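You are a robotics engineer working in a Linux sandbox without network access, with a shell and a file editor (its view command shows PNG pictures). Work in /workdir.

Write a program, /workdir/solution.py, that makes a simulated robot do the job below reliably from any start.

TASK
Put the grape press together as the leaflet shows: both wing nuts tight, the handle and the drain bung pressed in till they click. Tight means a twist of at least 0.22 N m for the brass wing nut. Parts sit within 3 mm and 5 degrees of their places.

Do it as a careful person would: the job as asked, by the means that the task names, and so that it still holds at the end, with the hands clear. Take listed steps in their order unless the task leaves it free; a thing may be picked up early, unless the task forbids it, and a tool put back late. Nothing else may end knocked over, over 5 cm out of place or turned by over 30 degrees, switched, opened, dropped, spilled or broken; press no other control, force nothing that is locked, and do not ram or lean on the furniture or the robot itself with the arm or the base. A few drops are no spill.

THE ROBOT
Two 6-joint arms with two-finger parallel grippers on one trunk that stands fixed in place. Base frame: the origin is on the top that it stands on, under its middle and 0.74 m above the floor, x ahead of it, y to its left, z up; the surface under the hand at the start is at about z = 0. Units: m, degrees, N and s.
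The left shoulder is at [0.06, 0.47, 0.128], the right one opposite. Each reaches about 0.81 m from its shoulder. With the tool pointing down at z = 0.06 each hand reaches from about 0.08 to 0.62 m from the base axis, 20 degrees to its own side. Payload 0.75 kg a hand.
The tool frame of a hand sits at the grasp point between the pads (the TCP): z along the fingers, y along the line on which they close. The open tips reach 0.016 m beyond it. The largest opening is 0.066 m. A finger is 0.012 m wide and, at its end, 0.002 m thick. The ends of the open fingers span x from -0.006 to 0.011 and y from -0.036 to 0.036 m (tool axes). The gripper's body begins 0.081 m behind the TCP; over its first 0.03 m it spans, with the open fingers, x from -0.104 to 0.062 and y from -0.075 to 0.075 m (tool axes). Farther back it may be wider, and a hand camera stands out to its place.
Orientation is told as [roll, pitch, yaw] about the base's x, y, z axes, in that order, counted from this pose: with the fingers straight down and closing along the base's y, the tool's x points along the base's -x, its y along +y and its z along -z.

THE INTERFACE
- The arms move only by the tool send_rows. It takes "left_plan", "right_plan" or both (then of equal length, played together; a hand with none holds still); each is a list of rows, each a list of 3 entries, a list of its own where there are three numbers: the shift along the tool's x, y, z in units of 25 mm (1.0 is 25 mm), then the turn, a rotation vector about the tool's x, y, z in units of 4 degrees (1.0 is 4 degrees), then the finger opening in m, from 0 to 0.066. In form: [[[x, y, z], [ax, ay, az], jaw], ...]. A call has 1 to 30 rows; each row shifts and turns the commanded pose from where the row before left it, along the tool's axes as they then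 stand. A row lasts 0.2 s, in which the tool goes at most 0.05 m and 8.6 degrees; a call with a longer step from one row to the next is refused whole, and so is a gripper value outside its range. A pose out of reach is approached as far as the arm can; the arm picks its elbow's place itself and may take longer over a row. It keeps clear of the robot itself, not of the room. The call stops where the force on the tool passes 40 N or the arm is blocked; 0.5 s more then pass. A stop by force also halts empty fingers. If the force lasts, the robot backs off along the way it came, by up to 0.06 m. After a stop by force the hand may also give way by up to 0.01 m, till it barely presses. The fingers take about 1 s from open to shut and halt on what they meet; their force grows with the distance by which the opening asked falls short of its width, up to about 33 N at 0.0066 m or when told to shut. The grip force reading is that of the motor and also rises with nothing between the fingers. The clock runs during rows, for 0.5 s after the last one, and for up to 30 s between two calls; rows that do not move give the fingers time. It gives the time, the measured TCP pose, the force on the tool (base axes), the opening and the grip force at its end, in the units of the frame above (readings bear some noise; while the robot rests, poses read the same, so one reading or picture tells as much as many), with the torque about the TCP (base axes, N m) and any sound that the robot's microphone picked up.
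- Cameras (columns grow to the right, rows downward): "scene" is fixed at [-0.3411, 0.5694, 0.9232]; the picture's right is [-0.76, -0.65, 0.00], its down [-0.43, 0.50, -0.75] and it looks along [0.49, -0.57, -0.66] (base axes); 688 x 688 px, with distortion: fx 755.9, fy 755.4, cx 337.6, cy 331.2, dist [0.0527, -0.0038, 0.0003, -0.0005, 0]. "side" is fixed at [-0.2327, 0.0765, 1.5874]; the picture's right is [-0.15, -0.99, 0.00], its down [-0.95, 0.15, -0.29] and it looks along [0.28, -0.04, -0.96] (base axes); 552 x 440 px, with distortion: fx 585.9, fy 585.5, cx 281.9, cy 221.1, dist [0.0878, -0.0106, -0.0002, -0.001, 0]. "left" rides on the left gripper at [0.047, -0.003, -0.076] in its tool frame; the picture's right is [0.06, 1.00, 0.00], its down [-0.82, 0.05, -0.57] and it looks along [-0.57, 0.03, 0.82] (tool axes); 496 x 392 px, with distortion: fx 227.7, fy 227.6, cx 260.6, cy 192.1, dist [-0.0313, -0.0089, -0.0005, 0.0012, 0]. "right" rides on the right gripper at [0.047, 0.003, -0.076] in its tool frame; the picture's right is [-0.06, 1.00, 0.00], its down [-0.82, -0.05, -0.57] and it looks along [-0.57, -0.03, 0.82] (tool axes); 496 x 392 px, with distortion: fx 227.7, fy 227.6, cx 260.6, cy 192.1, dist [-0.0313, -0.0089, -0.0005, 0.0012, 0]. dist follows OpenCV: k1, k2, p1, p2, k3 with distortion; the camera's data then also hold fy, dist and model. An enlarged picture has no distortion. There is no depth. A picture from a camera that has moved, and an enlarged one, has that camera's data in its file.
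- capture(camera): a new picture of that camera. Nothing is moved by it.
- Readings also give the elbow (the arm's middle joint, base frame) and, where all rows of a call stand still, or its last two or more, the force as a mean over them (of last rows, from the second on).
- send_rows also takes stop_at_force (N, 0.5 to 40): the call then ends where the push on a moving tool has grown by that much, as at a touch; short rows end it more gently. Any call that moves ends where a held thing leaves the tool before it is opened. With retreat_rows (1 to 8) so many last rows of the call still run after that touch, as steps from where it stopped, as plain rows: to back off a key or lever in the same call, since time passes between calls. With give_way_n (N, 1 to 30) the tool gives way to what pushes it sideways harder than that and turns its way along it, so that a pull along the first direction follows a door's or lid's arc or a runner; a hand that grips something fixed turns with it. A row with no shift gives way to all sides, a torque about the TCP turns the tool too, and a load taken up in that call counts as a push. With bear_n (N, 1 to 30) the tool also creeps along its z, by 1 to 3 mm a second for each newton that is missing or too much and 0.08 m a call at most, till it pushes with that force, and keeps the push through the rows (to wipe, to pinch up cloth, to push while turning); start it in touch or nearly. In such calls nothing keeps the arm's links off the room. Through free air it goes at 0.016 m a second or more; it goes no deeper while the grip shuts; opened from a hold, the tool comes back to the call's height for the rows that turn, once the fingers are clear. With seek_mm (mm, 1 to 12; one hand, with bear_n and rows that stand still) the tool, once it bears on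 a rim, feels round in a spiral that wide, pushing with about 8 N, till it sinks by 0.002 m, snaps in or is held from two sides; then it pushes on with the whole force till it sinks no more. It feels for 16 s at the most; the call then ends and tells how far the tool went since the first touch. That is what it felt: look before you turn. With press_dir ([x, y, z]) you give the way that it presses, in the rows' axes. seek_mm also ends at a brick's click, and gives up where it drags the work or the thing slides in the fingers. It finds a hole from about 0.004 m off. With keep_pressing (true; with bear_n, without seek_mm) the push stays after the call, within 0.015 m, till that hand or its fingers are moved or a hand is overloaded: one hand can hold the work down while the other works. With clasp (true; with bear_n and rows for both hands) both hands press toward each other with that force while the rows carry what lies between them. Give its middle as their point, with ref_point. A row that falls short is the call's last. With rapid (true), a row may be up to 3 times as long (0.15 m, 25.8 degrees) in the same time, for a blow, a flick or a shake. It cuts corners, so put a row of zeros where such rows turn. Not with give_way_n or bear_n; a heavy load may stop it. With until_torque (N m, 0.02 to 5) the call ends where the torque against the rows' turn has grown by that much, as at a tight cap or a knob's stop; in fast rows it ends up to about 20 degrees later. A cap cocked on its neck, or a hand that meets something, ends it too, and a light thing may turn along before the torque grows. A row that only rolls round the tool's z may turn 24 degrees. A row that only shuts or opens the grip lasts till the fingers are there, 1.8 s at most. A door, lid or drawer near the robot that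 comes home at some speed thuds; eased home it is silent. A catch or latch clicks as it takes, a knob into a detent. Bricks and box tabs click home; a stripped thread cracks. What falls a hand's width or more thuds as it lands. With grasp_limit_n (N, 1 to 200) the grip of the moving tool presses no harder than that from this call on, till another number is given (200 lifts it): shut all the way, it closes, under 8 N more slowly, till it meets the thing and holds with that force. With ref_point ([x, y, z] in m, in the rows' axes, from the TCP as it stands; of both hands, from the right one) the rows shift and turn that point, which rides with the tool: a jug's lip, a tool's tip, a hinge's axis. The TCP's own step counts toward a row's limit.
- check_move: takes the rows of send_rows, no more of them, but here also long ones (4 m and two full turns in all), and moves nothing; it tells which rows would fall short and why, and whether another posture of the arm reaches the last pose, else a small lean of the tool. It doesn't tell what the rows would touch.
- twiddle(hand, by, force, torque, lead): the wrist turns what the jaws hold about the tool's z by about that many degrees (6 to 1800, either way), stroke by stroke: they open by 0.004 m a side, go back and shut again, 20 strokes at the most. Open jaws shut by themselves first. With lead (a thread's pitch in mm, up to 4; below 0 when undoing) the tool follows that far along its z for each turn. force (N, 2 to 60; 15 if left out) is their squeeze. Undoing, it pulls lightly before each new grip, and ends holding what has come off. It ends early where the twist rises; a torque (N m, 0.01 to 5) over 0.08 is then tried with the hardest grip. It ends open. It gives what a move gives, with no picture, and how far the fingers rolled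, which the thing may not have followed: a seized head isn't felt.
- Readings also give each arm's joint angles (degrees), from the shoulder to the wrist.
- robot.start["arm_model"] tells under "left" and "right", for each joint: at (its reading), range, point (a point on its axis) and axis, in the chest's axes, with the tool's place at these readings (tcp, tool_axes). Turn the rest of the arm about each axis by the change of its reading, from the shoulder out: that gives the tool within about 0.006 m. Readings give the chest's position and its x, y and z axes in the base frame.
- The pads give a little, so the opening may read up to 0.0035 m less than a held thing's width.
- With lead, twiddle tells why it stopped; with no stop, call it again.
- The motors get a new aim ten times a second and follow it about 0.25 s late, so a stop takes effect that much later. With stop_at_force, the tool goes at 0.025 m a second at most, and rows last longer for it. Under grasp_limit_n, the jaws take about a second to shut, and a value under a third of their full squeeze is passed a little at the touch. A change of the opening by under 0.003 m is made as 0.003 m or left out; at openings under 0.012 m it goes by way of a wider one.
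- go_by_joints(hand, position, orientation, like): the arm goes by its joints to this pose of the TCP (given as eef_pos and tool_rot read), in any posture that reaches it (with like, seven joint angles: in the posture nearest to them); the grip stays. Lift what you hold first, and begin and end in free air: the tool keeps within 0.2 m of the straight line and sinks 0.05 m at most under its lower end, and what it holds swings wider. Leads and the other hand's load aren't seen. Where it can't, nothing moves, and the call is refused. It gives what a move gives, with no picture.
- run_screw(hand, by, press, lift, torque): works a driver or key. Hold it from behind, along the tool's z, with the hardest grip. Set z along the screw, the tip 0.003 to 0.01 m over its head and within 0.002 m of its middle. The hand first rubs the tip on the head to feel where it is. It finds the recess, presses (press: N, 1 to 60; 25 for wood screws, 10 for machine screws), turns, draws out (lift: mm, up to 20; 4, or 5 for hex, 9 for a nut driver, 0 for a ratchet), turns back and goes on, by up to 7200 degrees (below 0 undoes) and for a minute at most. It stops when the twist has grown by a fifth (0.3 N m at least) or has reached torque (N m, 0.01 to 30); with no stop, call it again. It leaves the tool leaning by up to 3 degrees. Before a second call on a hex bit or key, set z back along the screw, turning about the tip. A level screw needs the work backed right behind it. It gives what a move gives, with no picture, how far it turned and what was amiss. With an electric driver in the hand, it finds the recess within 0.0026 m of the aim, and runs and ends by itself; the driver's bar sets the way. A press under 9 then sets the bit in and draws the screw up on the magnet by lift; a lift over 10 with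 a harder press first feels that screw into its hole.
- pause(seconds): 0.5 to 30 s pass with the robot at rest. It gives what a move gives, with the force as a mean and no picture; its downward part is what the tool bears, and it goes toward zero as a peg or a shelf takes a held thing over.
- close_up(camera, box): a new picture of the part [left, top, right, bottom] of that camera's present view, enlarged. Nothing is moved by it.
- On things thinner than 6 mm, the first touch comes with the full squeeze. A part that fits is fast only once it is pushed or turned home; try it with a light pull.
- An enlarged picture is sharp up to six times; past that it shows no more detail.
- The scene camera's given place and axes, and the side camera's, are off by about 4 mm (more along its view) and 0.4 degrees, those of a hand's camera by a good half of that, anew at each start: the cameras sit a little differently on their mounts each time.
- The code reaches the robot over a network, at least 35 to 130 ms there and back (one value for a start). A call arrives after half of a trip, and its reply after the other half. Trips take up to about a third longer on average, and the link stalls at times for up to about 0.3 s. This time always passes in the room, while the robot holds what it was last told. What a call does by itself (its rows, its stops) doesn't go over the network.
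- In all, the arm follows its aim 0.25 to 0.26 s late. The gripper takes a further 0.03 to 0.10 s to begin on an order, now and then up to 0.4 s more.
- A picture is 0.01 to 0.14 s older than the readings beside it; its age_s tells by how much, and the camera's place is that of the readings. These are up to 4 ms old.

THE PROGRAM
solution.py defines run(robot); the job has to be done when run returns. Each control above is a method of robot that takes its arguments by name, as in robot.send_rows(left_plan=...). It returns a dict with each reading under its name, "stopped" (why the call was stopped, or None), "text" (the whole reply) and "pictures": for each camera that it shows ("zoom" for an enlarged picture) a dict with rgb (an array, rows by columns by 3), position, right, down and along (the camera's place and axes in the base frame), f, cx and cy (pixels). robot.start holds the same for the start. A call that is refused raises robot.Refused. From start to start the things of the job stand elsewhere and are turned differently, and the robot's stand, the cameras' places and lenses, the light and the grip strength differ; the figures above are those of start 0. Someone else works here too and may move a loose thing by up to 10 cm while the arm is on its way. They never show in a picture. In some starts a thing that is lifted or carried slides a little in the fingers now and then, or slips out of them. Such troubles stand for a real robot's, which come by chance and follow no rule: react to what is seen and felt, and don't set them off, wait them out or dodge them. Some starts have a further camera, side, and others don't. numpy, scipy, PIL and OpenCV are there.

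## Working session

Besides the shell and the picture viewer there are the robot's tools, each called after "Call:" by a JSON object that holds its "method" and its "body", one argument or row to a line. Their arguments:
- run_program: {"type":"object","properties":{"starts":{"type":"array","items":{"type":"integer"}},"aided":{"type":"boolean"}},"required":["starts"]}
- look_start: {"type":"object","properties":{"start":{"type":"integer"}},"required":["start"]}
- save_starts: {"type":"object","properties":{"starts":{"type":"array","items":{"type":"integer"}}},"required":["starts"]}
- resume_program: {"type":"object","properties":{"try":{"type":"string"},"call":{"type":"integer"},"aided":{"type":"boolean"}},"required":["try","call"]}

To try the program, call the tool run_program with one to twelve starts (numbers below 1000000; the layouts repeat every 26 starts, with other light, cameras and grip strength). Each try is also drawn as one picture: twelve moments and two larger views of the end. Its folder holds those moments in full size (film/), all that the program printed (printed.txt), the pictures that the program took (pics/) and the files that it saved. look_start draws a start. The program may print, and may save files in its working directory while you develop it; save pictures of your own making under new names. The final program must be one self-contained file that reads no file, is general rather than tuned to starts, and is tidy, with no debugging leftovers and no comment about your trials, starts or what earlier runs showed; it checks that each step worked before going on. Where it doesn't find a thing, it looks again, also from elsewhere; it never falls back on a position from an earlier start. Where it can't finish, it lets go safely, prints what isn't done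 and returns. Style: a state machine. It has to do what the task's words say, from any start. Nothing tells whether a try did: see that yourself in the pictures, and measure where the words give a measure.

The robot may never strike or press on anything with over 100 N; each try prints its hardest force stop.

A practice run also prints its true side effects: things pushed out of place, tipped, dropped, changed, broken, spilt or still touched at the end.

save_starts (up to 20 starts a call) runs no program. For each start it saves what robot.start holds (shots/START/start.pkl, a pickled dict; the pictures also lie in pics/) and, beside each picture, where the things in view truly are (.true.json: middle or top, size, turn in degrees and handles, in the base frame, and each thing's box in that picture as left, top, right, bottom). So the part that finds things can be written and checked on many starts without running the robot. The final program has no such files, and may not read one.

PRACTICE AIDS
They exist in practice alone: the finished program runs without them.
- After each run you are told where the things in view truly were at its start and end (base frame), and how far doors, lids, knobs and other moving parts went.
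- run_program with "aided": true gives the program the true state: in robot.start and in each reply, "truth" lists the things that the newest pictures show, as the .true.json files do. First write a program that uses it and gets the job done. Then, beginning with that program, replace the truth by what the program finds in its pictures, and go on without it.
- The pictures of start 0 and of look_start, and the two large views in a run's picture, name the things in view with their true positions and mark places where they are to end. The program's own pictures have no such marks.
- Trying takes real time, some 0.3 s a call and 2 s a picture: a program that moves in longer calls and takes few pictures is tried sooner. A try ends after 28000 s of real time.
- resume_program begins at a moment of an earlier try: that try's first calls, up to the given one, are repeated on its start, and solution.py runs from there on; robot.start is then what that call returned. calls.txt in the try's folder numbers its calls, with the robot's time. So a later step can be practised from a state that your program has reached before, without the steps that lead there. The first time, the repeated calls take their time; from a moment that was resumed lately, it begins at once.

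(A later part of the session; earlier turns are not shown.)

```bash
cd /workdir && cat src/a_geom.py src/b_mesh.py src/c_parts.py
```

```text
"""Assembles the grape press with both arms.

The program is a state machine.  Every part is found by fitting a small mesh
model to the pictures.  The hand cameras' views of the bolted base calibrate
each arm, and a friction model of the joints lets it stop where it is wanted.
"""
import itertools
import math

import cv2
import numpy as np
from scipy.ndimage import distance_transform_edt
from scipy.optimize import linear_sum_assignment
from scipy.spatial import ConvexHull
from scipy.spatial.transform import Rotation

MM = 1e-3
DEG = math.pi / 180
UP = np.array([0.0, 0.0, 1.0])
HANDS = ("left", "right")


# ---------------------------------------------------------------- poses

def rot_x(a):
    c, s = math.cos(a), math.sin(a)
    return np.array([[1, 0, 0], [0, c, -s], [0, s, c]])


def rot_y(a):
    c, s = math.cos(a), math.sin(a)
    return np.array([[c, 0, s], [0, 1, 0], [-s, 0, c]])


def rot_z(a):
    c, s = math.cos(a), math.sin(a)
    return np.array([[c, -s, 0], [s, c, 0], [0, 0, 1]])


def turn(w):
    """Rotation matrix of a rotation vector."""
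    x, y, z = w
    a = math.sqrt(x * x + y * y + z * z)
    K = np.array([[0, -z, y], [z, 0, -x], [-y, x, 0]])
    if a < 1e-9:
        return np.eye(3) + K
    return np.eye(3) + math.sin(a) / a * K + (1 - math.cos(a)) / (a * a) * K @ K


def turn_vector(R):
    return Rotation.from_matrix(R).as_rotvec()


def pose(p=(0, 0, 0), R=None):
    T = np.eye(4)
    T[:3, 3] = p
    if R is not None:
        T[:3, :3] = R
    return T


def flat_pose(x, y, yaw=0.0, z=0.0):
    return pose((x, y, z), rot_z(yaw))


def inverse(T):
    return pose(-T[:3, :3].T @ T[:3, 3], T[:3, :3].T)


def place(T, points):
    return np.asarray(points, float) @ T[:3, :3].T + T[:3, 3]


def nudged(T, v):
    """T shifted by v[:3] and turned about its own origin by v[3:], in the outer axes."""
    return pose(T[:3, 3] + v[:3], turn(v[3:6]) @ T[:3, :3])


def offset(A, B):
    """The nudge that takes pose A to pose B."""
    return np.r_[B[:3, 3] - A[:3, 3], turn_vector(B[:3, :3] @ A[:3, :3].T)]


def shifted(T, d):
    return pose(T[:3, 3] + d, T[:3, :3])


def raised(T, dz):
    return shifted(T, UP * dz)


def spun(T, point, angle):
    """T turned about the upright line through a point."""
    return pose(point, rot_z(angle)) @ pose(-point) @ T


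def yaw_of(T):
    return math.atan2(T[1, 0], T[0, 0])


def tilt_of(T):
    return math.acos(min(1.0, max(-1.0, T[2, 2])))


def wrap(a, period=2 * math.pi):
    return (a + period / 2) % period - period / 2


def norm(v):
    return float(np.linalg.norm(v))


def unit(v):
    return np.asarray(v, float) / max(norm(v), 1e-12)


# ---------------------------------------------------------------- meshes and solids

RED, OAK, BLACK, TIN, BRASS, PAPER, STEEL = range(7)


class Mesh:
    """Triangles with their materials, and the edges that may show in a picture.

    An edge holds its two corners and the normals of the faces beside it.  The
    rim of a hole is an edge on a face, with the dark side to its left.
    """

    def __init__(self, corners, faces, material, edges=None, normals=None, rim=None, edge_material=None):
        self.corners = np.asarray(corners, float)
        self.faces = np.asarray(faces, int).reshape(-1, 3)
        self.material = np.broadcast_to(material, len(self.faces))
        if edges is None:
            edges, normals = self._find_edges()
            rim = np.zeros(len(edges), bool)
            edge_material = np.full(len(edges), material)
        self.edges, self.normals, self.rim, self.edge_material = edges, normals, rim, edge_material

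    def _find_edges(self):
        a, b, c = (self.corners[self.faces[:, k]] for k in range(3))
        n = np.cross(b - a, c - a)
        n /= np.maximum(np.linalg.norm(n, axis=1, keepdims=True), 1e-18)
        left = {(f[k], f[(k + 1) % 3]): i for i, f in enumerate(self.faces.tolist()) for k in range(3)}
        found = [(u, v, i, left[v, u]) for (u, v), i in left.items()
                 if u < v and (v, u) in left and n[i] @ n[left[v, u]] < 0.99999]
        found = np.array(found)
        return found[:, :2], n[found[:, 2:]]

    def moved(self, p=(0, 0, 0), R=np.eye(3)):
        return Mesh(self.corners @ R.T + p, self.faces, self.material, self.edges,
                    self.normals @ R.T, self.rim, self.edge_material)


def joined(*meshes):
    first = np.cumsum([0] + [len(m.corners) for m in meshes])
    return Mesh(np.vstack([m.corners for m in meshes]),
                np.vstack([m.faces + k for m, k in zip(meshes, first)]),
                np.concatenate([m.material for m in meshes]),
                np.vstack([m.edges + k for m, k in zip(meshes, first)]),
                np.vstack([m.normals for m in meshes]),
                np.concatenate([m.rim for m in meshes]),
                np.concatenate([m.edge_material for m in meshes]))


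def hull(points, material):
    points = np.asarray(points, float)
    h = ConvexHull(points)
    faces = h.simplices.copy()
    a, b, c = (points[faces[:, k]] for k in range(3))
    inward = np.einsum("ij,ij->i", np.cross(b - a, c - a), h.equations[:, :3]) < 0
    faces[inward] = faces[inward][:, ::-1]
    return Mesh(points, faces, material)


def loft(rings, material, closed=False):
    """A skin over equally long rings of points, each running anticlockwise."""
    n, count = len(rings[0]), len(rings)
    faces = []
    for r in range(count if closed else count - 1):
        lo, hi = r * n, (r + 1) % count * n
        for k in range(n):
            j = (k + 1) % n
            faces += [(lo + k, lo + j, hi + j), (lo + k, hi + j, hi + k)]
    if not closed:
        top = (count - 1) * n
        for k in range(1, n - 1):
            faces += [(0, k + 1, k), (top, top + k, top + k + 1)]
    return Mesh(np.vstack(rings), faces, material)


def circle(r, z, n=24, phase=0.0):
    a = phase + np.arange(n) * 2 * math.pi / n
    return np.stack([r * np.cos(a), r * np.sin(a), np.full(n, z)], 1)


def oblong(x, y, z, bevel=0.0):
    """An x by y rectangle at height z, its corners cut by the bevel."""
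    x, y = x / 2, y / 2
    if not bevel:
        return np.array([(x, -y, z), (x, y, z), (-x, y, z), (-x, -y, z)])
    u, v = x - bevel, y - bevel
    return np.array([(x, -v, z), (x, v, z), (u, y, z), (-u, y, z), (-x, v, z), (-x, -v, z), (-u, -y, z), (u, -y, z)])


def lathe(profile, material, n=24, closed=False, phase=0.0):
    return loft([circle(r, z, n, phase) for r, z in profile], material, closed)


def block(x, y, z0, z1, material, bevel=0.0):
    if not bevel:
        return loft([oblong(x, y, z0), oblong(x, y, z1)], material)
    b, small = bevel, (x - 2 * bevel, y - 2 * bevel)
    return loft([oblong(*small, z0, b / 20), oblong(x, y, z0 + b, b), oblong(x, y, z1 - b, b),
                 oblong(*small, z1, b / 20)], material)


def hole(ring, material):
    """The rim of a hole in a face that looks along +z."""
    n = len(ring)
    edges = np.stack([np.arange(n), (np.arange(n) + 1) % n], 1)
    return Mesh(ring, [], material, edges, np.tile(UP, (n, 2, 1)), np.ones(n, bool), np.full(n, material))


def in_mm(*meshes):
    m = joined(*meshes)
    m.corners = m.corners * MM
    return m



class Solid:
    """A box, or a tube about its z axis, in some frame."""

    def __init__(self, T, half, bore=None):
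        self.T, self.half, self.bore = T, np.asarray(half, float), bore
        reach = np.abs(T[:3, :3]) @ self.half
        self.low, self.high = T[:3, 3] - reach, T[:3, 3] + reach

    def moved(self, T):
        return Solid(T @ self.T, self.half, self.bore)

    def distance(self, points):
        local = (points - self.T[:3, 3]) @ self.T[:3, :3]
        if self.bore is None:
            d = np.abs(local) - self.half
        else:
            r = np.hypot(local[:, 0], local[:, 1])
            d = np.stack([np.maximum(r - self.half[0], self.bore - r if self.bore else -1.0),
                          np.abs(local[:, 2]) - self.half[2]], 1)
        return np.linalg.norm(np.maximum(d, 0), axis=1) + np.minimum(d.max(1), 0)


def box(x, y, z0, z1, at=(0, 0)):
    """A box from sizes in mm."""
    return Solid(pose(np.r_[at, (z0 + z1) / 2] * MM), np.array([x, y, z1 - z0]) * MM / 2)


def tube(radius, z0, z1, bore=0.0, at=(0, 0)):
    """A cylinder or tube from sizes in mm."""
    return Solid(pose(np.r_[at, (z0 + z1) / 2] * MM), np.array([radius, radius, (z1 - z0) / 2]) * MM, bore * MM)


# ---------------------------------------------------------------- the parts (sizes in mm)

POST_Y, SLOT_RADIUS, DECK_Z = 94.0, 58.0, 30.1
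SLEEVE_Z, SHOULDER_Z, STUD_Z = 62.0, 159.0, 188.0
DRAIN_X, SPOUT_Z = -106.0, 21.7
SLOT_ANGLES = [(15 + 30 * k) * DEG for k in range(12)]
STAVE_LENGTH, SLOT_FLOOR_Z, RACK_FLOOR_Z = 115.7, 12.0, 8.0
BAR_Z, SPINDLE_Z, SQUARE_Z = 39.0, 73.0, 87.0
POCKETS = [(x, y) for x in (-46, 0, 46) for y in (-26, 26)]
PINCH, TIP = np.array([3.0, 0, 10.0]), np.array([2.2, 0, 16.0])
X, Y, Z = np.eye(3)


class Grip:
    """The tool's pose in a part's frame, with the part's width there and the opening that clears it.

    `cost` rates the grip for carrying, and `fitting` is what it costs more to fit the part with it.
    """

    def __init__(self, point, closing, along, tilt, width, opening, cost=0.0, fitting=0.0, pinch=PINCH):
        axes = np.stack([np.cross(closing, along), closing, along], 1) @ rot_y(-tilt * DEG)
        self.T = pose(np.asarray(point) * MM, axes) @ pose(-pinch * MM)
        self.width, self.opening, self.cost, self.fitting = width * MM, opening * MM, cost, fitting
        self.release = min(self.opening, self.width + 9 * MM)


def presses(height):
    """Ways to set the shut fingertips on a part's top."""
    return [Grip((0, 0, height), closing, -Z, tilt, 0, 0, abs(tilt) / 30, pinch=TIP)
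            for closing in (X, Y) for tilt in (-15, -8, 0, 8, 15, 25)]


class Kind:
    """A sort of thing: its looks, its bulk, the poses it rests in and the ways to hold it.

    `turns` tells how often it looks the same in one turn about its z axis; 0 stands for round.
    It is set down in the pose `set_down`, from which it settles into the first of its `rests`.
    """

    def __init__(self, name, pieces, solids, turns, rests=(np.eye(4),), mass=0.0, centre_z=0.0, grips=(),
                 set_down=None, presses=()):
        self.name, self.mesh, self.solids, self.turns, self.rests = name, in_mm(*pieces), solids, turns, rests
        self.mass, self.centre, self.grips, self.presses = mass, Z * centre_z * MM, grips, presses
        self.set_down = rests[0] if set_down is None else set_down
        a, b = (self.mesh.corners[self.mesh.edges[:, k]] for k in (0, 1))
        points = np.vstack([np.linspace(u, v, 2 + int(norm(v - u) / 0.007)) for u, v in zip(a, b)])
        points = points[np.argsort(-np.linalg.norm(points - self.centre, axis=1))]
        points = points[np.unique(np.round(points / 0.007), axis=0, return_index=True)[1]]
        self.balls = np.column_stack([points, np.zeros(len(points))])
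        self.radius = float(np.linalg.norm(points - self.centre, axis=1).max())

    def alike(self, T):
        """The poses that cannot be told from T."""
        count = self.turns or 24
        if not self.turns and abs(T[2, 2]) < 0.7:
            T = T @ flat_pose(0, 0, math.atan2(T[2, 1], T[2, 0]))
        return [T @ flat_pose(0, 0, 2 * math.pi * k / count) for k in range(count)]


def around(count):
    return [rot_z(2 * math.pi * k / count) @ X for k in range(count)]


def base_kind():
    pieces = [lathe([(81.5, 0), (81.5, 20.2), (79.5, 20.2), (79.5, 7.2), (60, 7.2), (60, 0)], RED, 48, closed=True),
              lathe([(72.8, 5), (72.8, DECK_Z)], RED, 12),
              block(43, 32, 0, SPOUT_Z, RED).moved((-100.5, 0, 0)),
              hole(circle(5.1, SPOUT_Z, 16) + (DRAIN_X, 0, 0), RED)]
    slot = hole(oblong(12.1, 23.2, DECK_Z) + (SLOT_RADIUS, 0, 0), RED)
    pieces += [slot.moved(R=rot_z(a)) for a in SLOT_ANGLES]
    solids = [tube(81.5, 0, 21), tube(72, 0, DECK_Z), box(43, 32, 0, SPOUT_Z, (-100.5, 0)), box(37, 261, 0, 12)]
    for side in (1, -1):
        post = joined(lathe([(9.7, 5), (9.7, SLEEVE_Z)], RED, 16), lathe([(6, 57), (6, SHOULDER_Z)], STEEL, 16),
                      lathe([(4, 155), (4, STUD_Z - 1), (3, STUD_Z)], STEEL, 16))
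        pieces += [post.moved((0, side * POST_Y, 0)), block(37, 60.6, 0, 11.3, RED).moved((0, side * 100.3, 0))]
        solids += [tube(r, 0, z, at=(0, side * POST_Y)) for r, z in ((9.7, SLEEVE_Z), (6, SHOULDER_Z), (4, STUD_Z))]
    return Kind("base", pieces, solids, 1)


def stave_kind():
    grips = [Grip((0, 0, STAVE_LENGTH - 8), closing, -Z, tilt, width, width + 14, cost + abs(tilt - 8) / 40)
             for closing, width, cost in ((X, 12, 0), (Y, 23, 0.4)) for tilt in (-8, 0, 8, 16, 24, 32)]
    rings = [oblong(9.2, 20.2, 0, 0.05), oblong(12, 23, 2.2, 1.4), oblong(12, 23, STAVE_LENGTH - 1.4, 1.4),
             oblong(9.2, 20.2, STAVE_LENGTH, 0.05)]
    return Kind("stave", [loft(rings, OAK)], [box(12, 23, 0, STAVE_LENGTH)], 2,
                mass=0.025, centre_z=STAVE_LENGTH / 2, grips=grips)


def rack_kind(full):
    pieces = [block(136, 97, 0, RACK_FLOOR_Z, OAK)] + [block(29.7, 36.8, 4, 28, OAK).moved((*at, 0)) for at in POCKETS]
    if full:
        pieces += [block(12, 23, RACK_FLOOR_Z, RACK_FLOOR_Z + STAVE_LENGTH, OAK, 1.5).moved((*at, 0)) for at in POCKETS]
    return Kind("rack", pieces, [box(136, 97, 0, RACK_FLOOR_Z), box(122, 89, 0, 28)], 2, centre_z=40 if full else 14)


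def hoop_kind():
    pieces = [lathe([(69.5, 0), (69.5, 16), (66, 16), (66, 0)], BLACK, 48, closed=True)]
    for side in (1, -1):
        pieces += [block(40, 26, 0, 16, BLACK).moved((side * 88, 0, 0)), hole(circle(6.7, 16, 16) + (side * POST_Y, 0, 0), BLACK)]
    grips = [Grip((87, 0, 14), closing, -Z, tilt, 42, 56, abs(tilt - 5) / 40) for closing in (X, -X) for tilt in (0, 15, 30)]
    return Kind("eared hoop", pieces, [tube(69.5, 0, 16, 66), box(40, 26, 0, 16, (88, 0)), box(40, 26, 0, 16, (-88, 0))],
                2, mass=0.15, centre_z=8, grips=grips)


def top_kind():
    pieces = [lathe([(69.5, 0), (69.5, 19), (54.6, 19), (54.6, 16), (66, 16), (66, 0)], TIN, 48, closed=True)]
    grips = [Grip((62, 0, 18), closing, -Z, tilt, 15, 31, abs(tilt - 10) / 40) for closing in (X, -X) for tilt in (0, 12, 24)]
    return Kind("top hoop", pieces, [tube(69.5, 0, 19, 66), tube(69.5, 16, 19, 54.6)], 0, mass=0.12, centre_z=12, grips=grips)


def follower_kind():
    pieces = [lathe([(47.5, 0), (50.5, 3), (50.5, 14)], OAK, 48), lathe([(15, 5), (15, 83.6)], OAK),
              lathe([(11, 80), (11, 84)], STEEL)]
    grips = [Grip((0, 0, 73), Y, -Z, tilt, 30, 46, abs(tilt - 8) / 40) for tilt in (-10, 0, 10, 20, 30, 40)]
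    return Kind("follower", pieces, [tube(50.5, 0, 14), tube(15, 0, 84)], 0, mass=0.12, centre_z=25, grips=grips)


def beam_kind():
    pieces = [block(220, 26, BAR_Z, BAR_Z + 16, RED), lathe([(17, 35), (17, 59), (14.5, 62)], RED),
              lathe([(7.5, 0), (7.5, SPINDLE_Z)], STEEL, 16), block(10, 10, 60, SQUARE_Z, STEEL)]
    pieces += [hole(circle(4.4, BAR_Z + 16, 16) + (side * POST_Y, 0, 0), RED) for side in (1, -1)]
    grips = [Grip((0, 0, 50), Y, -Z, tilt, 34, 52, abs(tilt - 10) / 40, 30) for tilt in (-10, 0, 10, 20, 30, 40)]
    grips += [Grip((0, 0, SPINDLE_Z + 8.6 + abs(tilt) / 13), X, -Z, tilt, 10, 26, abs(tilt - 5) / 40)
              for tilt in (-10, 0, 10, 20, 30, 40)]
    return Kind("beam", pieces, [box(220, 26, BAR_Z, BAR_Z + 16), tube(17, 35, 62), tube(8, 0, SQUARE_Z)], 2,
                (np.eye(4), pose(Z * 12 * MM)), mass=0.3, centre_z=46, grips=grips)


def nut_kind():
    wing = [(8.5, 1), (16, 4.1), (20.3, 13), (19.4, 21.1), (12.9, 22.1), (8.5, 10.9)]
    wing = loft([np.array([(x, y, z) for x, z in wing]) for y in (2.2, -2.2)], BRASS)
    pieces = [lathe([(9.3, 0), (9.3, 11)], BRASS), hole(circle(4.2, 11, 12), BRASS), wing, wing.moved(R=rot_z(math.pi))]
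    grips = [Grip((0, 0, 13), X, -Z, tilt, 40.4, 54, abs(tilt) / 4, pinch=7 * Z) for tilt in (0, 4, -4)]
    grips += [Grip((0, 0, 15), X, -Z, tilt, 40.4, 56, tilt / 30, 30) for tilt in (15, 30)]
    grips += [Grip((0, 0, 7.5), Y, -Z, tilt, 18.6, 30, 0.5, 30, PINCH + 3.5 * Z) for tilt in (0, 20)]
    return Kind("wing nut", pieces, [tube(9.3, 0, 11), box(40.4, 4.4, 3, 22)], 2, mass=0.03, centre_z=9, grips=grips)


def handle_kind():
    barrel = lathe([(5, 8), (8.1, 21.3), (9, 46), (7, 54.3)], OAK, 16)
    pieces = [block(23.4, 24, 15.4, 30.2, BLACK, 1), block(24, 24, 0, 15.8, BLACK),
              hole(oblong(10.5, 10.5, 0), BLACK).moved(R=rot_x(math.pi))]
    pieces += [barrel.moved((0, 0, 20.4), rot_y(side * 90 * DEG)) for side in (1, -1)]
    grips = [Grip((0, 0, 14), Y, -Z, tilt, 24, 40, abs(tilt - 5) / 40) for tilt in (-10, 0, 10, 20, 30)]
    grips += [Grip((end * 30, 0, 20.4), rot_x(roll * DEG) @ Z * end * side, rot_x(roll * DEG) @ -Y, tilt * side, 16.8, 26,
                   abs(tilt) / 60, 30, PINCH + 2.5 * Z)
              for end in (1, -1) for side in (1, -1) for roll, tilt in ((20, 0), (18, 12), (0, 0), (0, 25))]
    edge = Y * 12 * MM
    return Kind("handle", pieces, [box(24, 24, 0, 30), box(108, 16, 12.4, 28.4)], 2,
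                (np.eye(4), pose((0, 18 * MM, 12 * MM), rot_x(90 * DEG))), mass=0.08, centre_z=18, grips=grips,
                set_down=pose(-edge, rot_x(18 * DEG)) @ pose(edge), presses=presses(30.2))


def bung_kind():
    pieces = [lathe([(9, 12), (9, 30), (7, 32)], OAK), lathe([(4, 0), (5, 2.2), (5, 14)], OAK, 16)]
    grips = [Grip((0, 0, 25), Y, -Z, tilt, 18, 34, abs(tilt - 45) / 40, 0, PINCH + 3.5 * Z) for tilt in (-55, -45, 35, 45, 55, 62)]
    grips += [Grip((0, 0, 22), Y, -Z, tilt, 18, 32, 0.3, 30, PINCH + 2 * Z) for tilt in (-90, 90, 115)]
    return Kind("bung", pieces, [tube(9, 12, 32), tube(5, 0, 12)], 0,
                (pose((-20 * MM, 0, 9 * MM), rot_y(90 * DEG)),), mass=0.005, centre_z=20, grips=grips,
                presses=presses(32))


def cradle_kind():
    pieces = [block(164, 52, 0, 6, OAK)]
    for x in (66, -66):
        pieces += [block(20, 44, 3, 48, OAK).moved((x, 0, 0))] + [block(20, 8, 45, 54, OAK).moved((x, y, 0)) for y in (18, -18)]
    return Kind("cradle", pieces, [box(164, 52, 0, 6), box(20, 44, 0, 54, (66, 0)), box(20, 44, 0, 54, (-66, 0))], 2, centre_z=20)


def leaflet_kind():
    slope = pose(R=rot_y(28 * DEG))
    return Kind("leaflet", [block(2, 421, 0, 292, PAPER).moved(R=slope[:3, :3])],
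                [box(40, 431, 0, 297, (15, 0)).moved(slope), box(160, 431, 0, 30, (80, 0))], 1, centre_z=100)


BASE, STAVE, RACK, FULL_RACK, HOOP, TOP = base_kind(), stave_kind(), rack_kind(False), rack_kind(True), hoop_kind(), top_kind()
FOLLOWER, BEAM, NUT, HANDLE, BUNG, CRADLE = follower_kind(), beam_kind(), nut_kind(), handle_kind(), bung_kind(), cradle_kind()
LEAFLET = leaflet_kind()
BLOCK = Kind("block", [block(40, 40, 0, 20, OAK), hole(circle(5.3, 20, 16), OAK)], [box(40, 40, 0, 20)], 4, centre_z=10)


class Seat:
    """A place in the press: the part's pose in the base's frame, and the heights over it at which the part may catch.

    Where a part is not put all the way down in one go, the first stretch ends at the height `free`.
    """

    def __init__(self, name, kind, x, y, z, yaw, gates, free=None):
        self.name, self.kind, self.T = name, kind, flat_pose(x * MM, y * MM, yaw, z * MM)
        self.slide = 0.0 if free is None else (free - z) * MM
        self.gates = [(gate - z) * MM - self.slide for gate in gates]
        self.lift = self.gates[0] + (5 if kind is NUT else 8) * MM


STAVE_TOP_Z, BEAM_Z = SLOT_FLOOR_Z + STAVE_LENGTH, SHOULDER_Z - BAR_Z
SLOTS = [Seat(f"stave {k + 1}", STAVE, SLOT_RADIUS * math.cos(a), SLOT_RADIUS * math.sin(a), SLOT_FLOOR_Z, a, [DECK_Z])
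         for k, a in enumerate(np.take(SLOT_ANGLES, [2, 3, 8, 9, 1, 4, 7, 10, 0, 5, 6, 11]))]
HOOP_SEAT = Seat("eared hoop", HOOP, 0, 0, SLEEVE_Z, 90 * DEG, [STUD_Z, SHOULDER_Z, STAVE_TOP_Z], STAVE_TOP_Z - 5)
TOP_SEAT = Seat("top hoop", TOP, 0, 0, STAVE_TOP_Z - 16, 0, [STAVE_TOP_Z], STAVE_TOP_Z - 8)
FOLLOWER_SEAT = Seat("follower", FOLLOWER, 0, 0, DECK_Z, 0, [STAVE_TOP_Z + 3])
BEAM_SEAT = Seat("beam", BEAM, 0, 0, BEAM_Z, 90 * DEG, [STUD_Z - BAR_Z - 0.5])
NUT_SEATS = [Seat(f"{hand} wing nut", NUT, 0, side * POST_Y, SHOULDER_Z + 16, 0, [STUD_Z], STUD_Z - 6.5)
             for hand, side in zip(HANDS, (1, -1))]
HANDLE_SEAT = Seat("handle", HANDLE, 0, 0, BEAM_Z + SPINDLE_Z, 90 * DEG, [BEAM_Z + SQUARE_Z])
BUNG_SEAT = Seat("bung", BUNG, DRAIN_X, 0, SPOUT_Z - 12, 0, [SPOUT_Z])


class Thing:
    """One thing on the bench, in a hand or in the press."""

    def __init__(self, kind, T):
        self.kind, self.T, self.seat, self.checked = kind, T, None, None

    @property
    def centre(self):
        return place(self.T, self.kind.centre)

    def solids(self, T=None):
        return [solid.moved(self.T if T is None else T) for solid in self.kind.solids]
```

```bash
cd /workdir && cat src/e_arm.py src/f_space.py
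```

```text
# ---------------------------------------------------------------- the arms

UPPER_ARM, FOREARM, WRIST = np.array([0.05955, 0, 0.3]), 0.3, 0.1997
JOINT_MIN = np.array([-171, -100, 22, -171, -101, -171]) * DEG
JOINT_MAX = np.array([171, 66, 170, 171, 122, 171]) * DEG
FINGERS_DOWN = np.diag([-1.0, 1.0, -1.0])
OPEN = 0.066
ROW_TIME = 0.2

LINK_MASSES = np.array([0.79, 0.32, 0.41, 0.115, 0.6])
SAG = np.array([0, 0.2, 0.1, 0.9, 0.8, 0]) * DEG           # per N m of the arm's own weight
GIVE = np.array([0.42, 0.42, 0.25, 1.5, 1.5, 2.0]) * DEG   # per N m of load
PLAY = np.array([0.22, 0.52, 0.25, 0.25, 0.28, 0.38]) * DEG
PLAY_GROWTH = np.array([0, 0.1, 0.08, 0, 0, 0]) * DEG      # per N m
CREEP = np.array([0.1, 0.14, 0.12, 0.2, 0.15, 0.22]) * DEG  # per second, at full play

FINGER_SECTIONS = [(16, -4, 8.5, 0, 2), (-46, -23, 28, 3.5, 22), (-53, -25, 30.5, 4, 23), (-60, -24, 27, 4.5, 23),
                   (-81, -14, 18, 5, 23)]
FINGERS = [in_mm(hull([(x, side * y, z) for z, x0, x1, y0, y1 in FINGER_SECTIONS
                       for x in (x0, x1) for y in (y0, y1)], BLACK)) for side in (1, -1)]


def finger_edges():
    """The edges at which the open fingers stand out against the bench in their own camera."""
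    corners = np.array([(-12.3, 2.3, -25), (-0.9, 0, 16), (9, 0, 16), (9, 1.3, 16), (17.2, 13.6, -20)]) * MM + Y * OPEN / 2
    edges = np.array([(1, 0), (2, 1), (4, 3), (5, 6), (6, 7), (8, 9)])
    return Mesh(np.vstack([corners, corners * (1, -1, 1)]), [], STEEL, edges, np.tile(-UP, (6, 2, 1)),
                np.ones(6, bool), np.full(6, STEEL))


class Stopped(Exception):
    """A move was cut short."""


def angles_of(R):
    return Rotation.from_matrix(R @ FINGERS_DOWN).as_euler("xyz", degrees=True).tolist()


class Arm:
    """One arm: its kinematics, its calibration, and moves that make up for sag and friction.

    Joint vectors are true angles, that is readings plus the calibrated offsets.
    """

    def __init__(self, robot, hand):
        self.robot, self.hand = robot, hand
        self.side = 1 if hand == "left" else -1
        self.shoulder = np.add(robot.start["chest position"], robot.start["arm_model"][hand]["point"][1])
        self.offsets, self.mount_error = np.zeros(6), np.zeros(6)
        self.bias, self.more_play = np.zeros(6), np.zeros(6)
        self.jaw, self.load, self.push, self.aim = OPEN, None, None, None
        self.heard = []
        self.read(robot.start)
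        self.lens = self.nominal_mount = self.white = None

    # kinematics

    def chain(self, q):
        """The tool's pose, and a point on and the direction of each joint's axis."""
        R1 = rot_z(q[0])
        elbow = self.shoulder + R1 @ rot_y(q[1]) @ UPPER_ARM
        R3 = R1 @ rot_y(q[1] + q[2])
        wrist = elbow + R3[:, 2] * FOREARM
        R4 = R3 @ rot_z(q[3])
        R6 = R4 @ rot_y(q[4]) @ rot_z(q[5])
        return (pose(wrist + R6[:, 2] * WRIST, R6), np.array([self.shoulder, self.shoulder, elbow, wrist, wrist, wrist]),
                np.array([UP, R1[:, 1], R1[:, 1], R3[:, 2], R4[:, 1], R6[:, 2]]))

    def forward(self, q):
        return self.chain(q)[0]

    def jacobian(self, q, point=None):
        T, points, axes = self.chain(q)
        return np.vstack([np.cross(axes, (T[:3, 3] if point is None else point) - points).T, axes.T])

    def postures(self, T):
        """The joint vectors within the limits that put the tool at T."""
        d = T[:3, 3] - T[:3, 2] * WRIST - self.shoulder
        upper, kink = norm(UPPER_ARM), math.atan2(UPPER_ARM[0], UPPER_ARM[2])
        cosine = (d @ d - upper ** 2 - FOREARM ** 2) / (2 * upper * FOREARM)
        if abs(cosine) > 1:
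            return []
        bend, waist = math.acos(cosine), math.atan2(d[1], d[0])
        lean = (math.atan2(math.hypot(d[0], d[1]), d[2]) - kink
                - math.atan2(FOREARM * math.sin(bend), upper + FOREARM * cosine))
        M = (rot_z(waist) @ rot_y(lean + bend + kink)).T @ T[:3, :3]
        roll, pitch, spin = math.atan2(M[1, 2], M[0, 2]), math.acos(min(1.0, M[2, 2])), math.atan2(M[2, 1], -M[2, 0])
        both = [np.array([waist, lean, bend + kink, *w])
                for w in ((roll, pitch, spin), (wrap(roll + math.pi), -pitch, wrap(spin + math.pi)))]
        return [q for q in both if self.allows(q)]

    def allows(self, q):
        return bool(np.all((q - self.offsets >= JOINT_MIN) & (q - self.offsets <= JOINT_MAX)))

    def strain(self, q):
        """How awkward a posture is: stretched, folded, near a limit, or with a straight or twisted wrist."""
        margin = np.minimum(q - self.offsets - JOINT_MIN, JOINT_MAX - q + self.offsets).min()
        excess = np.array([(60 - q[2] / DEG) / 13, (q[2] / DEG - 138) / 12, (12 - margin / DEG) / 6,
                           (28 - abs(q[4]) / DEG) / 12, (abs(q[3]) / DEG - 50) / 70])
        return float((np.maximum(excess, 0) ** 2).sum())

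    def posture_near(self, T, q, within=40 * DEG):
        return next((p for p in self.postures(T) if np.abs(p - q).max() < within), None)

    def solve(self, T, q, weight=1e-3):
        """The joint vector near q that suits the pose T best."""
        start, scale = q, np.array([1, 1, 1, 0.1, 0.1, 0.1])
        for _ in range(4):
            J = self.jacobian(q) * scale[:, None]
            q = q + np.linalg.solve(J.T @ J + weight ** 2 * np.eye(6),
                                    J.T @ (offset(self.forward(q), T) * scale) + weight ** 2 * (start - q))
        return q

    def straight(self, q, T, step=0.01):
        """Joint vectors along the straight line from q to the pose T, or None where there are none."""
        start = self.forward(q)
        way = offset(start, T)
        count = max(1, math.ceil(max(norm(way[:3]) / step, norm(way[3:]) / (5 * DEG))))
        path = [q]
        for k in range(1, count + 1):
            path.append(self.posture_near(nudged(start, way * k / count), path[-1], 25 * DEG))
            if path[-1] is None:
                return None
        return path

    # readings

    def read(self, reply):
        angles = np.radians(reply[self.hand + "_joint angles"])[[0, 1, 3, 4, 5, 6]]
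        angles[[0, 3, 5]] *= -self.side
        R = Rotation.from_euler("xyz", reply[self.hand + "_tool_rot"], degrees=True).as_matrix() @ FINGERS_DOWN
        self.reading = self.solve(pose(reply[self.hand + "_eef_pos"], R), angles, 0.1)
        self.width = reply[self.hand + "_width"]
        self.force = np.array(reply[self.hand + "_force"])
        self.reply = reply
        self.heard += [line for line in reply["text"].splitlines() if line.startswith("heard")]

    @property
    def q(self):
        return self.reading + self.offsets

    @property
    def tool(self):
        return self.forward(self.q)

    @property
    def mount(self):
        return nudged(self.nominal_mount, self.mount_error)

    def camera(self, reading):
        return self.forward(reading + self.offsets) @ self.mount

    def read_mount(self):
        self.read(self.robot.pause(seconds=3.0))
        self.lens = Picture(self.robot.capture(camera=self.hand)["pictures"][self.hand])
        self.nominal_mount = inverse(self.forward(self.reading)) @ self.lens.camera

    def photo(self, box=None):
        """A new picture of the hand camera, or an enlarged part of it."""
        if box is None:
            data = self.robot.capture(camera=self.hand)["pictures"][self.hand]
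        else:
            data = self.robot.close_up(camera=self.hand, box=[int(v) for v in box])["pictures"]["zoom"]
        picture = Picture(data, white=self.white)
        self.reading = self.solve(picture.camera @ inverse(self.nominal_mount), self.reading, 0.01)
        picture.arm, picture.reading, picture.width = self, self.reading, self.width
        return picture

    def fingers(self, T, width):
        return [(mesh, T @ pose((0, side * width / 2, 0))) for mesh, side in zip(FINGERS, (1, -1))]

    # moves

    def command(self, q, drag):
        """The joint command that holds the arm at q; drag, from -1 to 1, is the friction to be overcome."""
        T, points, axes = self.chain(q)
        shoulder, elbow, wrist = points[0], points[2], points[3]
        centres = np.array([shoulder + 0.68 * (elbow - shoulder), elbow + 0.35 * (wrist - elbow),
                            elbow + 0.83 * (wrist - elbow), wrist + 0.045 * T[:3, 2], wrist + 0.11 * T[:3, 2]])
        levers = np.cross(axes, UP) * 9.81
        carried = np.triu(np.ones((6, 6)))[:, 1:] * LINK_MASSES
        own = np.einsum("jk,jki,ji->j", carried, centres[None] - points[:, None], levers)
        load = np.zeros(6)
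        if self.load is not None:
            mass, centre = self.load
            load = mass * np.einsum("ji,ji->j", place(T, centre) - points, levers)
        if self.push is not None:
            force, point = self.push
            load = load - np.cross(axes, place(T, point) - points) @ force
        play = PLAY + PLAY_GROWTH * np.abs(own + load) + self.more_play
        return q - self.offsets - SAG * own - GIVE * load + self.bias + drag * play

    def take_aim(self):
        """Sets the commanded pose outright, so that later rows start from a known one."""
        self.aim = self.forward(self.command(self.q, 0))
        self.read(self.robot.go_by_joints(hand=self.hand, position=self.aim[:3, 3].tolist(),
                                          orientation=angles_of(self.aim[:3, :3])))

    def paced(self, path, speed):
        """The path cut into one joint vector per row, easing in and out."""
        path = np.array(path)
        poses = [self.forward(q) for q in path]
        cost = [max(norm(d[:3]) / 0.036, norm(d[3:]) / (7.4 * DEG), np.abs(b - a).max() / (10 * DEG))
                for a, b, d in zip(path, path[1:], map(offset, poses, poses[1:]))]
        speed = np.broadcast_to(speed, len(path))
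        at = np.r_[0, np.cumsum(cost / np.minimum(speed[1:], speed[:-1]))]
        count = math.ceil(at[-1] + 0.9) if at[-1] > 0.5 else 1
        steps = np.ones(count)
        steps[[0, -1]] = 0.5
        marks = np.r_[0, np.cumsum(steps)] / steps.sum() * at[-1]
        return np.stack([np.interp(marks, at, column) for column in path.T], 1)

    def rows_to(self, aims):
        rows, before = [], self.aim
        for aim in aims:
            way = offset(before, aim)
            count = max(1, math.ceil(max(norm(way[:3]) / 0.049, norm(way[3:]) / (8.5 * DEG))))
            marks = [nudged(before, way * k / count) for k in range(count + 1)]
            for a, b in zip(marks, marks[1:]):
                step = inverse(a) @ b
                rows.append(([(step[:3, 3] / 0.025).tolist(), (turn_vector(step[:3, :3]) / (4 * DEG)).tolist(), self.jaw], b))
            before = aim
        return rows

    def send(self, aims, **options):
        rows = self.rows_to(aims)
        for first in range(0, len(rows), 30):
            part = rows[first:first + 30]
            self.read(self.robot.send_rows(**{self.hand + "_plan": [row for row, _ in part]}, **options))
            self.aim = part[-1][1]
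            if self.reply["stopped"]:
                self.aim = self.forward(self.reading)
                raise Stopped(self.reply["stopped"])

    def follow(self, path, speed=1.0, **options):
        """Moves along the joint vectors of a path and comes to rest at its end."""
        self.track(self.paced(path, speed), **options)

    def sway_to(self, T, point, sway, twist=0.0, turning=0.13, rows=28, period=7):
        """A short move to T, during which a point in the tool's axes swings by `sway` and twists to and fro.

        The direction of the swing turns, so that the point crosses its middle from all sides.
        """
        J = self.jacobian(self.q, place(self.tool, point))[[0, 1, 2, 5]] * np.array([1, 1, 0.5, 0.1])[:, None]
        share = J.T * np.array([1, 0.002, 0.5, 1, 1, 1])[:, None]
        phase = np.arange(rows + 1) * 2 * math.pi / period
        size = np.interp(np.linspace(0, 1, rows + 1), [0, 0.1, 0.85, 1], [0, 0.7, 1.2, 0])
        way = np.sin(phase) * np.exp(1j * (turning * phase + np.random.uniform(0, 6.3)))
        wanted = size * np.array([sway * way.real, sway * way.imag, 0 * phase, 0.1 * twist * np.sin(0.62 * phase)])
        swaying = share @ np.linalg.solve(J @ share + 1e-4 * np.eye(4), wanted)
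        self.track(self.solve(T, self.q) + swaying.T, learn=False, sinking=True, relax=False)

    def track(self, marks, learn=True, relax=True, sinking=False, **options):
        """Plays one joint vector per row."""
        marks = np.vstack([marks[:1], marks, marks[-1:]])
        steps = np.vstack([np.zeros(6), np.diff(marks, axis=0), np.zeros(6)])
        drags = np.clip((steps[:-2] + 1.01 * steps[1:-1] + steps[2:]) / (3 * ROW_TIME * CREEP), -1, 1)
        if sinking:
            drags[:, 1] = 1
        aims = [self.forward(self.command(q, drag)) for q, drag in zip(marks[1:], drags)]
        if relax:
            aims.append(self.forward(self.command(marks[-1], 0)))
        self.send(aims, **options)
        if learn:
            drag = drags[-1]
            miss = np.clip(marks[-1] - self.q, -0.6 * DEG, 0.6 * DEG) * (np.abs(drag) > 0.5)
            self.bias += 0.35 * miss
            self.more_play = np.clip(self.more_play + 0.35 * miss * np.sign(drag), -0.6 * PLAY, 1.5 * PLAY)

    def settle(self, T, points=((0, 0, 0),), tolerance=0.5 * MM, tries=3):
        """Small moves until points, given in the tool's axes, lie where the pose T puts them; height counts less."""
        for attempt in range(tries + 1):
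            miss = np.linalg.norm((place(self.tool, points) - place(T, points)) * (1, 1, 0.4), axis=1).max()
            if miss < tolerance or attempt == tries:
                return miss
            self.follow([self.q, self.solve(T, self.q)], 0.3)

    def roll(self, angle, step, **options):
        """Turns the tool about its own z axis; tells whether that ended early."""
        count = math.ceil(abs(angle) / step - 1e-6)
        row = [[0, 0, 0], [0, 0, angle / count / (4 * DEG)], self.jaw]
        self.read(self.robot.send_rows(**{self.hand + "_plan": [row] * count}, **options))
        self.aim = self.forward(self.reading) if self.reply["stopped"] else self.aim @ pose(R=rot_z(angle))
        return self.reply["stopped"]

    @property
    def twist(self):
        """The torque that works against a turn of the tool about its z axis."""
        return -float(np.dot(self.reply[self.hand + "_ft_torque"], self.forward(self.reading)[:3, 2]))

    def set_jaw(self, width, **options):
        self.jaw = float(np.clip(width, 0, OPEN))
        self.send([self.aim], **options)

# ---------------------------------------------------------------- clearance and paths

def gaps(balls, solids, far=0.03, floor=0.0):
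    """For each set of balls (x, y, z, radius), its least distance from the solids and the bench top."""
    balls = np.asarray(balls)
    least = np.minimum((balls[..., 2] - balls[..., 3]).min(1) - floor, far)
    if not solids:
        return least
    low = balls[..., 2] - balls[..., 3] < max(s.high[2] for s in solids) + far
    owner, balls = np.nonzero(low)[0], balls[low]
    if not len(balls):
        return least
    centres, radii = balls[:, :3], balls[:, 3]
    lows, highs = centres - radii[:, None] - far, centres + radii[:, None] + far
    all_low, all_high = lows.min(0), highs.max(0)
    for solid in solids:
        if np.all(solid.low < all_high) and np.all(solid.high > all_low):
            near = np.flatnonzero(np.all((lows < solid.high) & (highs > solid.low), axis=1))
            if len(near):
                np.minimum.at(least, owner[near], solid.distance(centres[near]) - radii[near])
    return least


def finger_balls():
    sections = np.array(FINGER_SECTIONS, float)[::-1]
    balls = []
    for z in np.r_[np.arange(16, -25, -3.0), np.arange(-27, -82, -6.0)]:
        x0, x1, y0, y1 = (np.interp(z, sections[:, 0], sections[:, k]) for k in range(1, 5))
        xs = np.linspace(x0, x1, 2 + int((x1 - x0) / 11))
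        balls += [(x, y, z, (16 - z) / 40) for x in xs for y in (y0, y1)]
        balls += [(x, (y0 + y1) / 2, z, (16 - z) / 40) for x in (x0, x1) if y1 - y0 > 10]
    return np.array(balls) * MM


FINGER_BALLS = finger_balls()
BODY_BALLS = np.array([(x, y, -92, 14) for x in (-7, 10) for y in np.linspace(-65, 65, 9)]
                      + [(-82, y, z, 25) for y in (-6, 6) for z in (-112, -122)]
                      + [(-50, 0, -126, 18), (48, 0, -87, 16), (30, 0, -95, 14), (0, -25, -112, 20), (0, 25, -112, 20)]
                      + [(0, 0, z, 36) for z in (-128, -152, -176, -200)]) * MM


def hand_balls(width):
    finger = FINGER_BALLS + (0, width / 2, 0, 0)
    return np.vstack([finger, finger * (1, -1, 1, 1), BODY_BALLS])


def balls_at(T, balls):
    return np.column_stack([place(T, balls[:, :3]), balls[:, 3]])


def arm_balls(arm, q, balls):
    """The balls that ride with the tool, and those of the forearm."""
    T, points, _ = arm.chain(q)
    forearm = np.column_stack([np.linspace(points[2], points[3], 9)[:-1], np.full(8, 0.036)])
    return np.vstack([balls_at(T, balls), forearm])


def path_gaps(arm, path, balls, solids, far=0.03):
    return gaps([arm_balls(arm, q, balls) for q in path], solids, far)


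def arched(arm, start, goal, height):
    """The joint line between two postures, with the wrist lifted by a height between its ends."""
    reach = norm(arm.forward(start)[:3, 3] - arm.forward(goal)[:3, 3]) + 2 * height
    count = max(3, math.ceil(max(reach / 0.018, np.abs(goal - start).max() / (5 * DEG))))
    path = []
    for s in np.linspace(0, 1, count + 1):
        lift = height * min(1.0, 6 * s * (1 - s)) if height else 0.0
        eased = s if not height else s * s * (3 - 2 * s)
        q = start + eased * (goal - start)
        if lift:
            d = arm.chain(q)[1][3] - arm.shoulder + UP * lift
            length = min(norm(d), max(0.54, norm(d - UP * lift)))
            upper, kink = norm(UPPER_ARM), math.atan2(UPPER_ARM[0], UPPER_ARM[2])
            bend = math.acos((length ** 2 - upper ** 2 - FOREARM ** 2) / (2 * upper * FOREARM))
            lean = (math.acos(min(1.0, d[2] / length)) - kink
                    - math.atan2(FOREARM * math.sin(bend), upper + FOREARM * math.cos(bend)))
            pitch = q[4] + (q[1] + q[2] - lean - bend - kink) * math.cos(q[3])
            pitch = np.clip(pitch, JOINT_MIN[4] + arm.offsets[4], JOINT_MAX[4] + arm.offsets[4])
            q = np.array([q[0], lean, bend + kink, q[3], pitch, q[5]])
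        path.append(q)
    return path


def keeps_clear(arm, path, balls, solids, margin):
    """Whether a path keeps a margin from the solids; near its ends, as much as they allow."""
    found = path_gaps(arm, path, balls, solids, margin)
    tips = np.array([arm.forward(q)[:3, 3] for q in path])
    way = np.r_[0, np.cumsum(np.maximum(np.linalg.norm(np.diff(tips, axis=0), axis=1),
                                        0.1 * np.abs(np.diff(path, axis=0)).max(1)))]
    near_ends = np.minimum(found[0] + 0.15 * np.maximum(way - 0.03, 0), found[-1] + 0.15 * np.maximum(way[-1] - way - 0.03, 0))
    return bool(np.all(found >= np.minimum(margin, 0.8 * near_ends - 0.0005)))


def ways_out(arm, q, balls, solids):
    """Straight strokes that lead from a posture into freer air, the most promising first."""
    T, here = arm.forward(q), path_gaps(arm, [q], balls, solids)[0]
    shifts = [UP * z for z in (0.05, 0.12)] + [d * r + UP * z for d in around(12) for r, z in ((0.045, 0.005), (0.09, 0.02))]
    found = []
    for shift in shifts:
        path = arm.straight(q, shifted(T, shift), 0.006)
        if path is not None and arm.strain(path[-1]) < max(3.0, arm.strain(q)):
            room = path_gaps(arm, path, balls, solids)
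            if room.min() > min(0.75 * here - 0.0005, 0.008):
                found.append((room[-1] + room.min() - 0.05 * norm(shift[:2]) - 0.004 * arm.strain(path[-1]), path))
    return [path for _, path in sorted(found, key=lambda pair: -pair[0])]


def free_path(arm, start, goal, balls, solids, margin=0.02):
    """A joint path that keeps clear of the solids, or None."""
    def bridge(out, into):
        for height in (0, 0.03, 0.06, 0.1, 0.15, 0.2):
            middle = arched(arm, out[-1], into[-1], height)
            if keeps_clear(arm, middle, balls, solids, margin):
                return out[:-1] + middle + into[-2::-1]
        return None
    path = bridge([start], [goal])
    if path is None:
        outs, intos = ([[q]] + ways_out(arm, q, balls, solids)[:4] for q in (start, goal))
        pairs = sorted(itertools.product(range(len(outs)), range(len(intos))), key=sum)[1:]
        path = next(filter(None, (bridge(outs[i], intos[j]) for i, j in pairs)), None)
    return path
```

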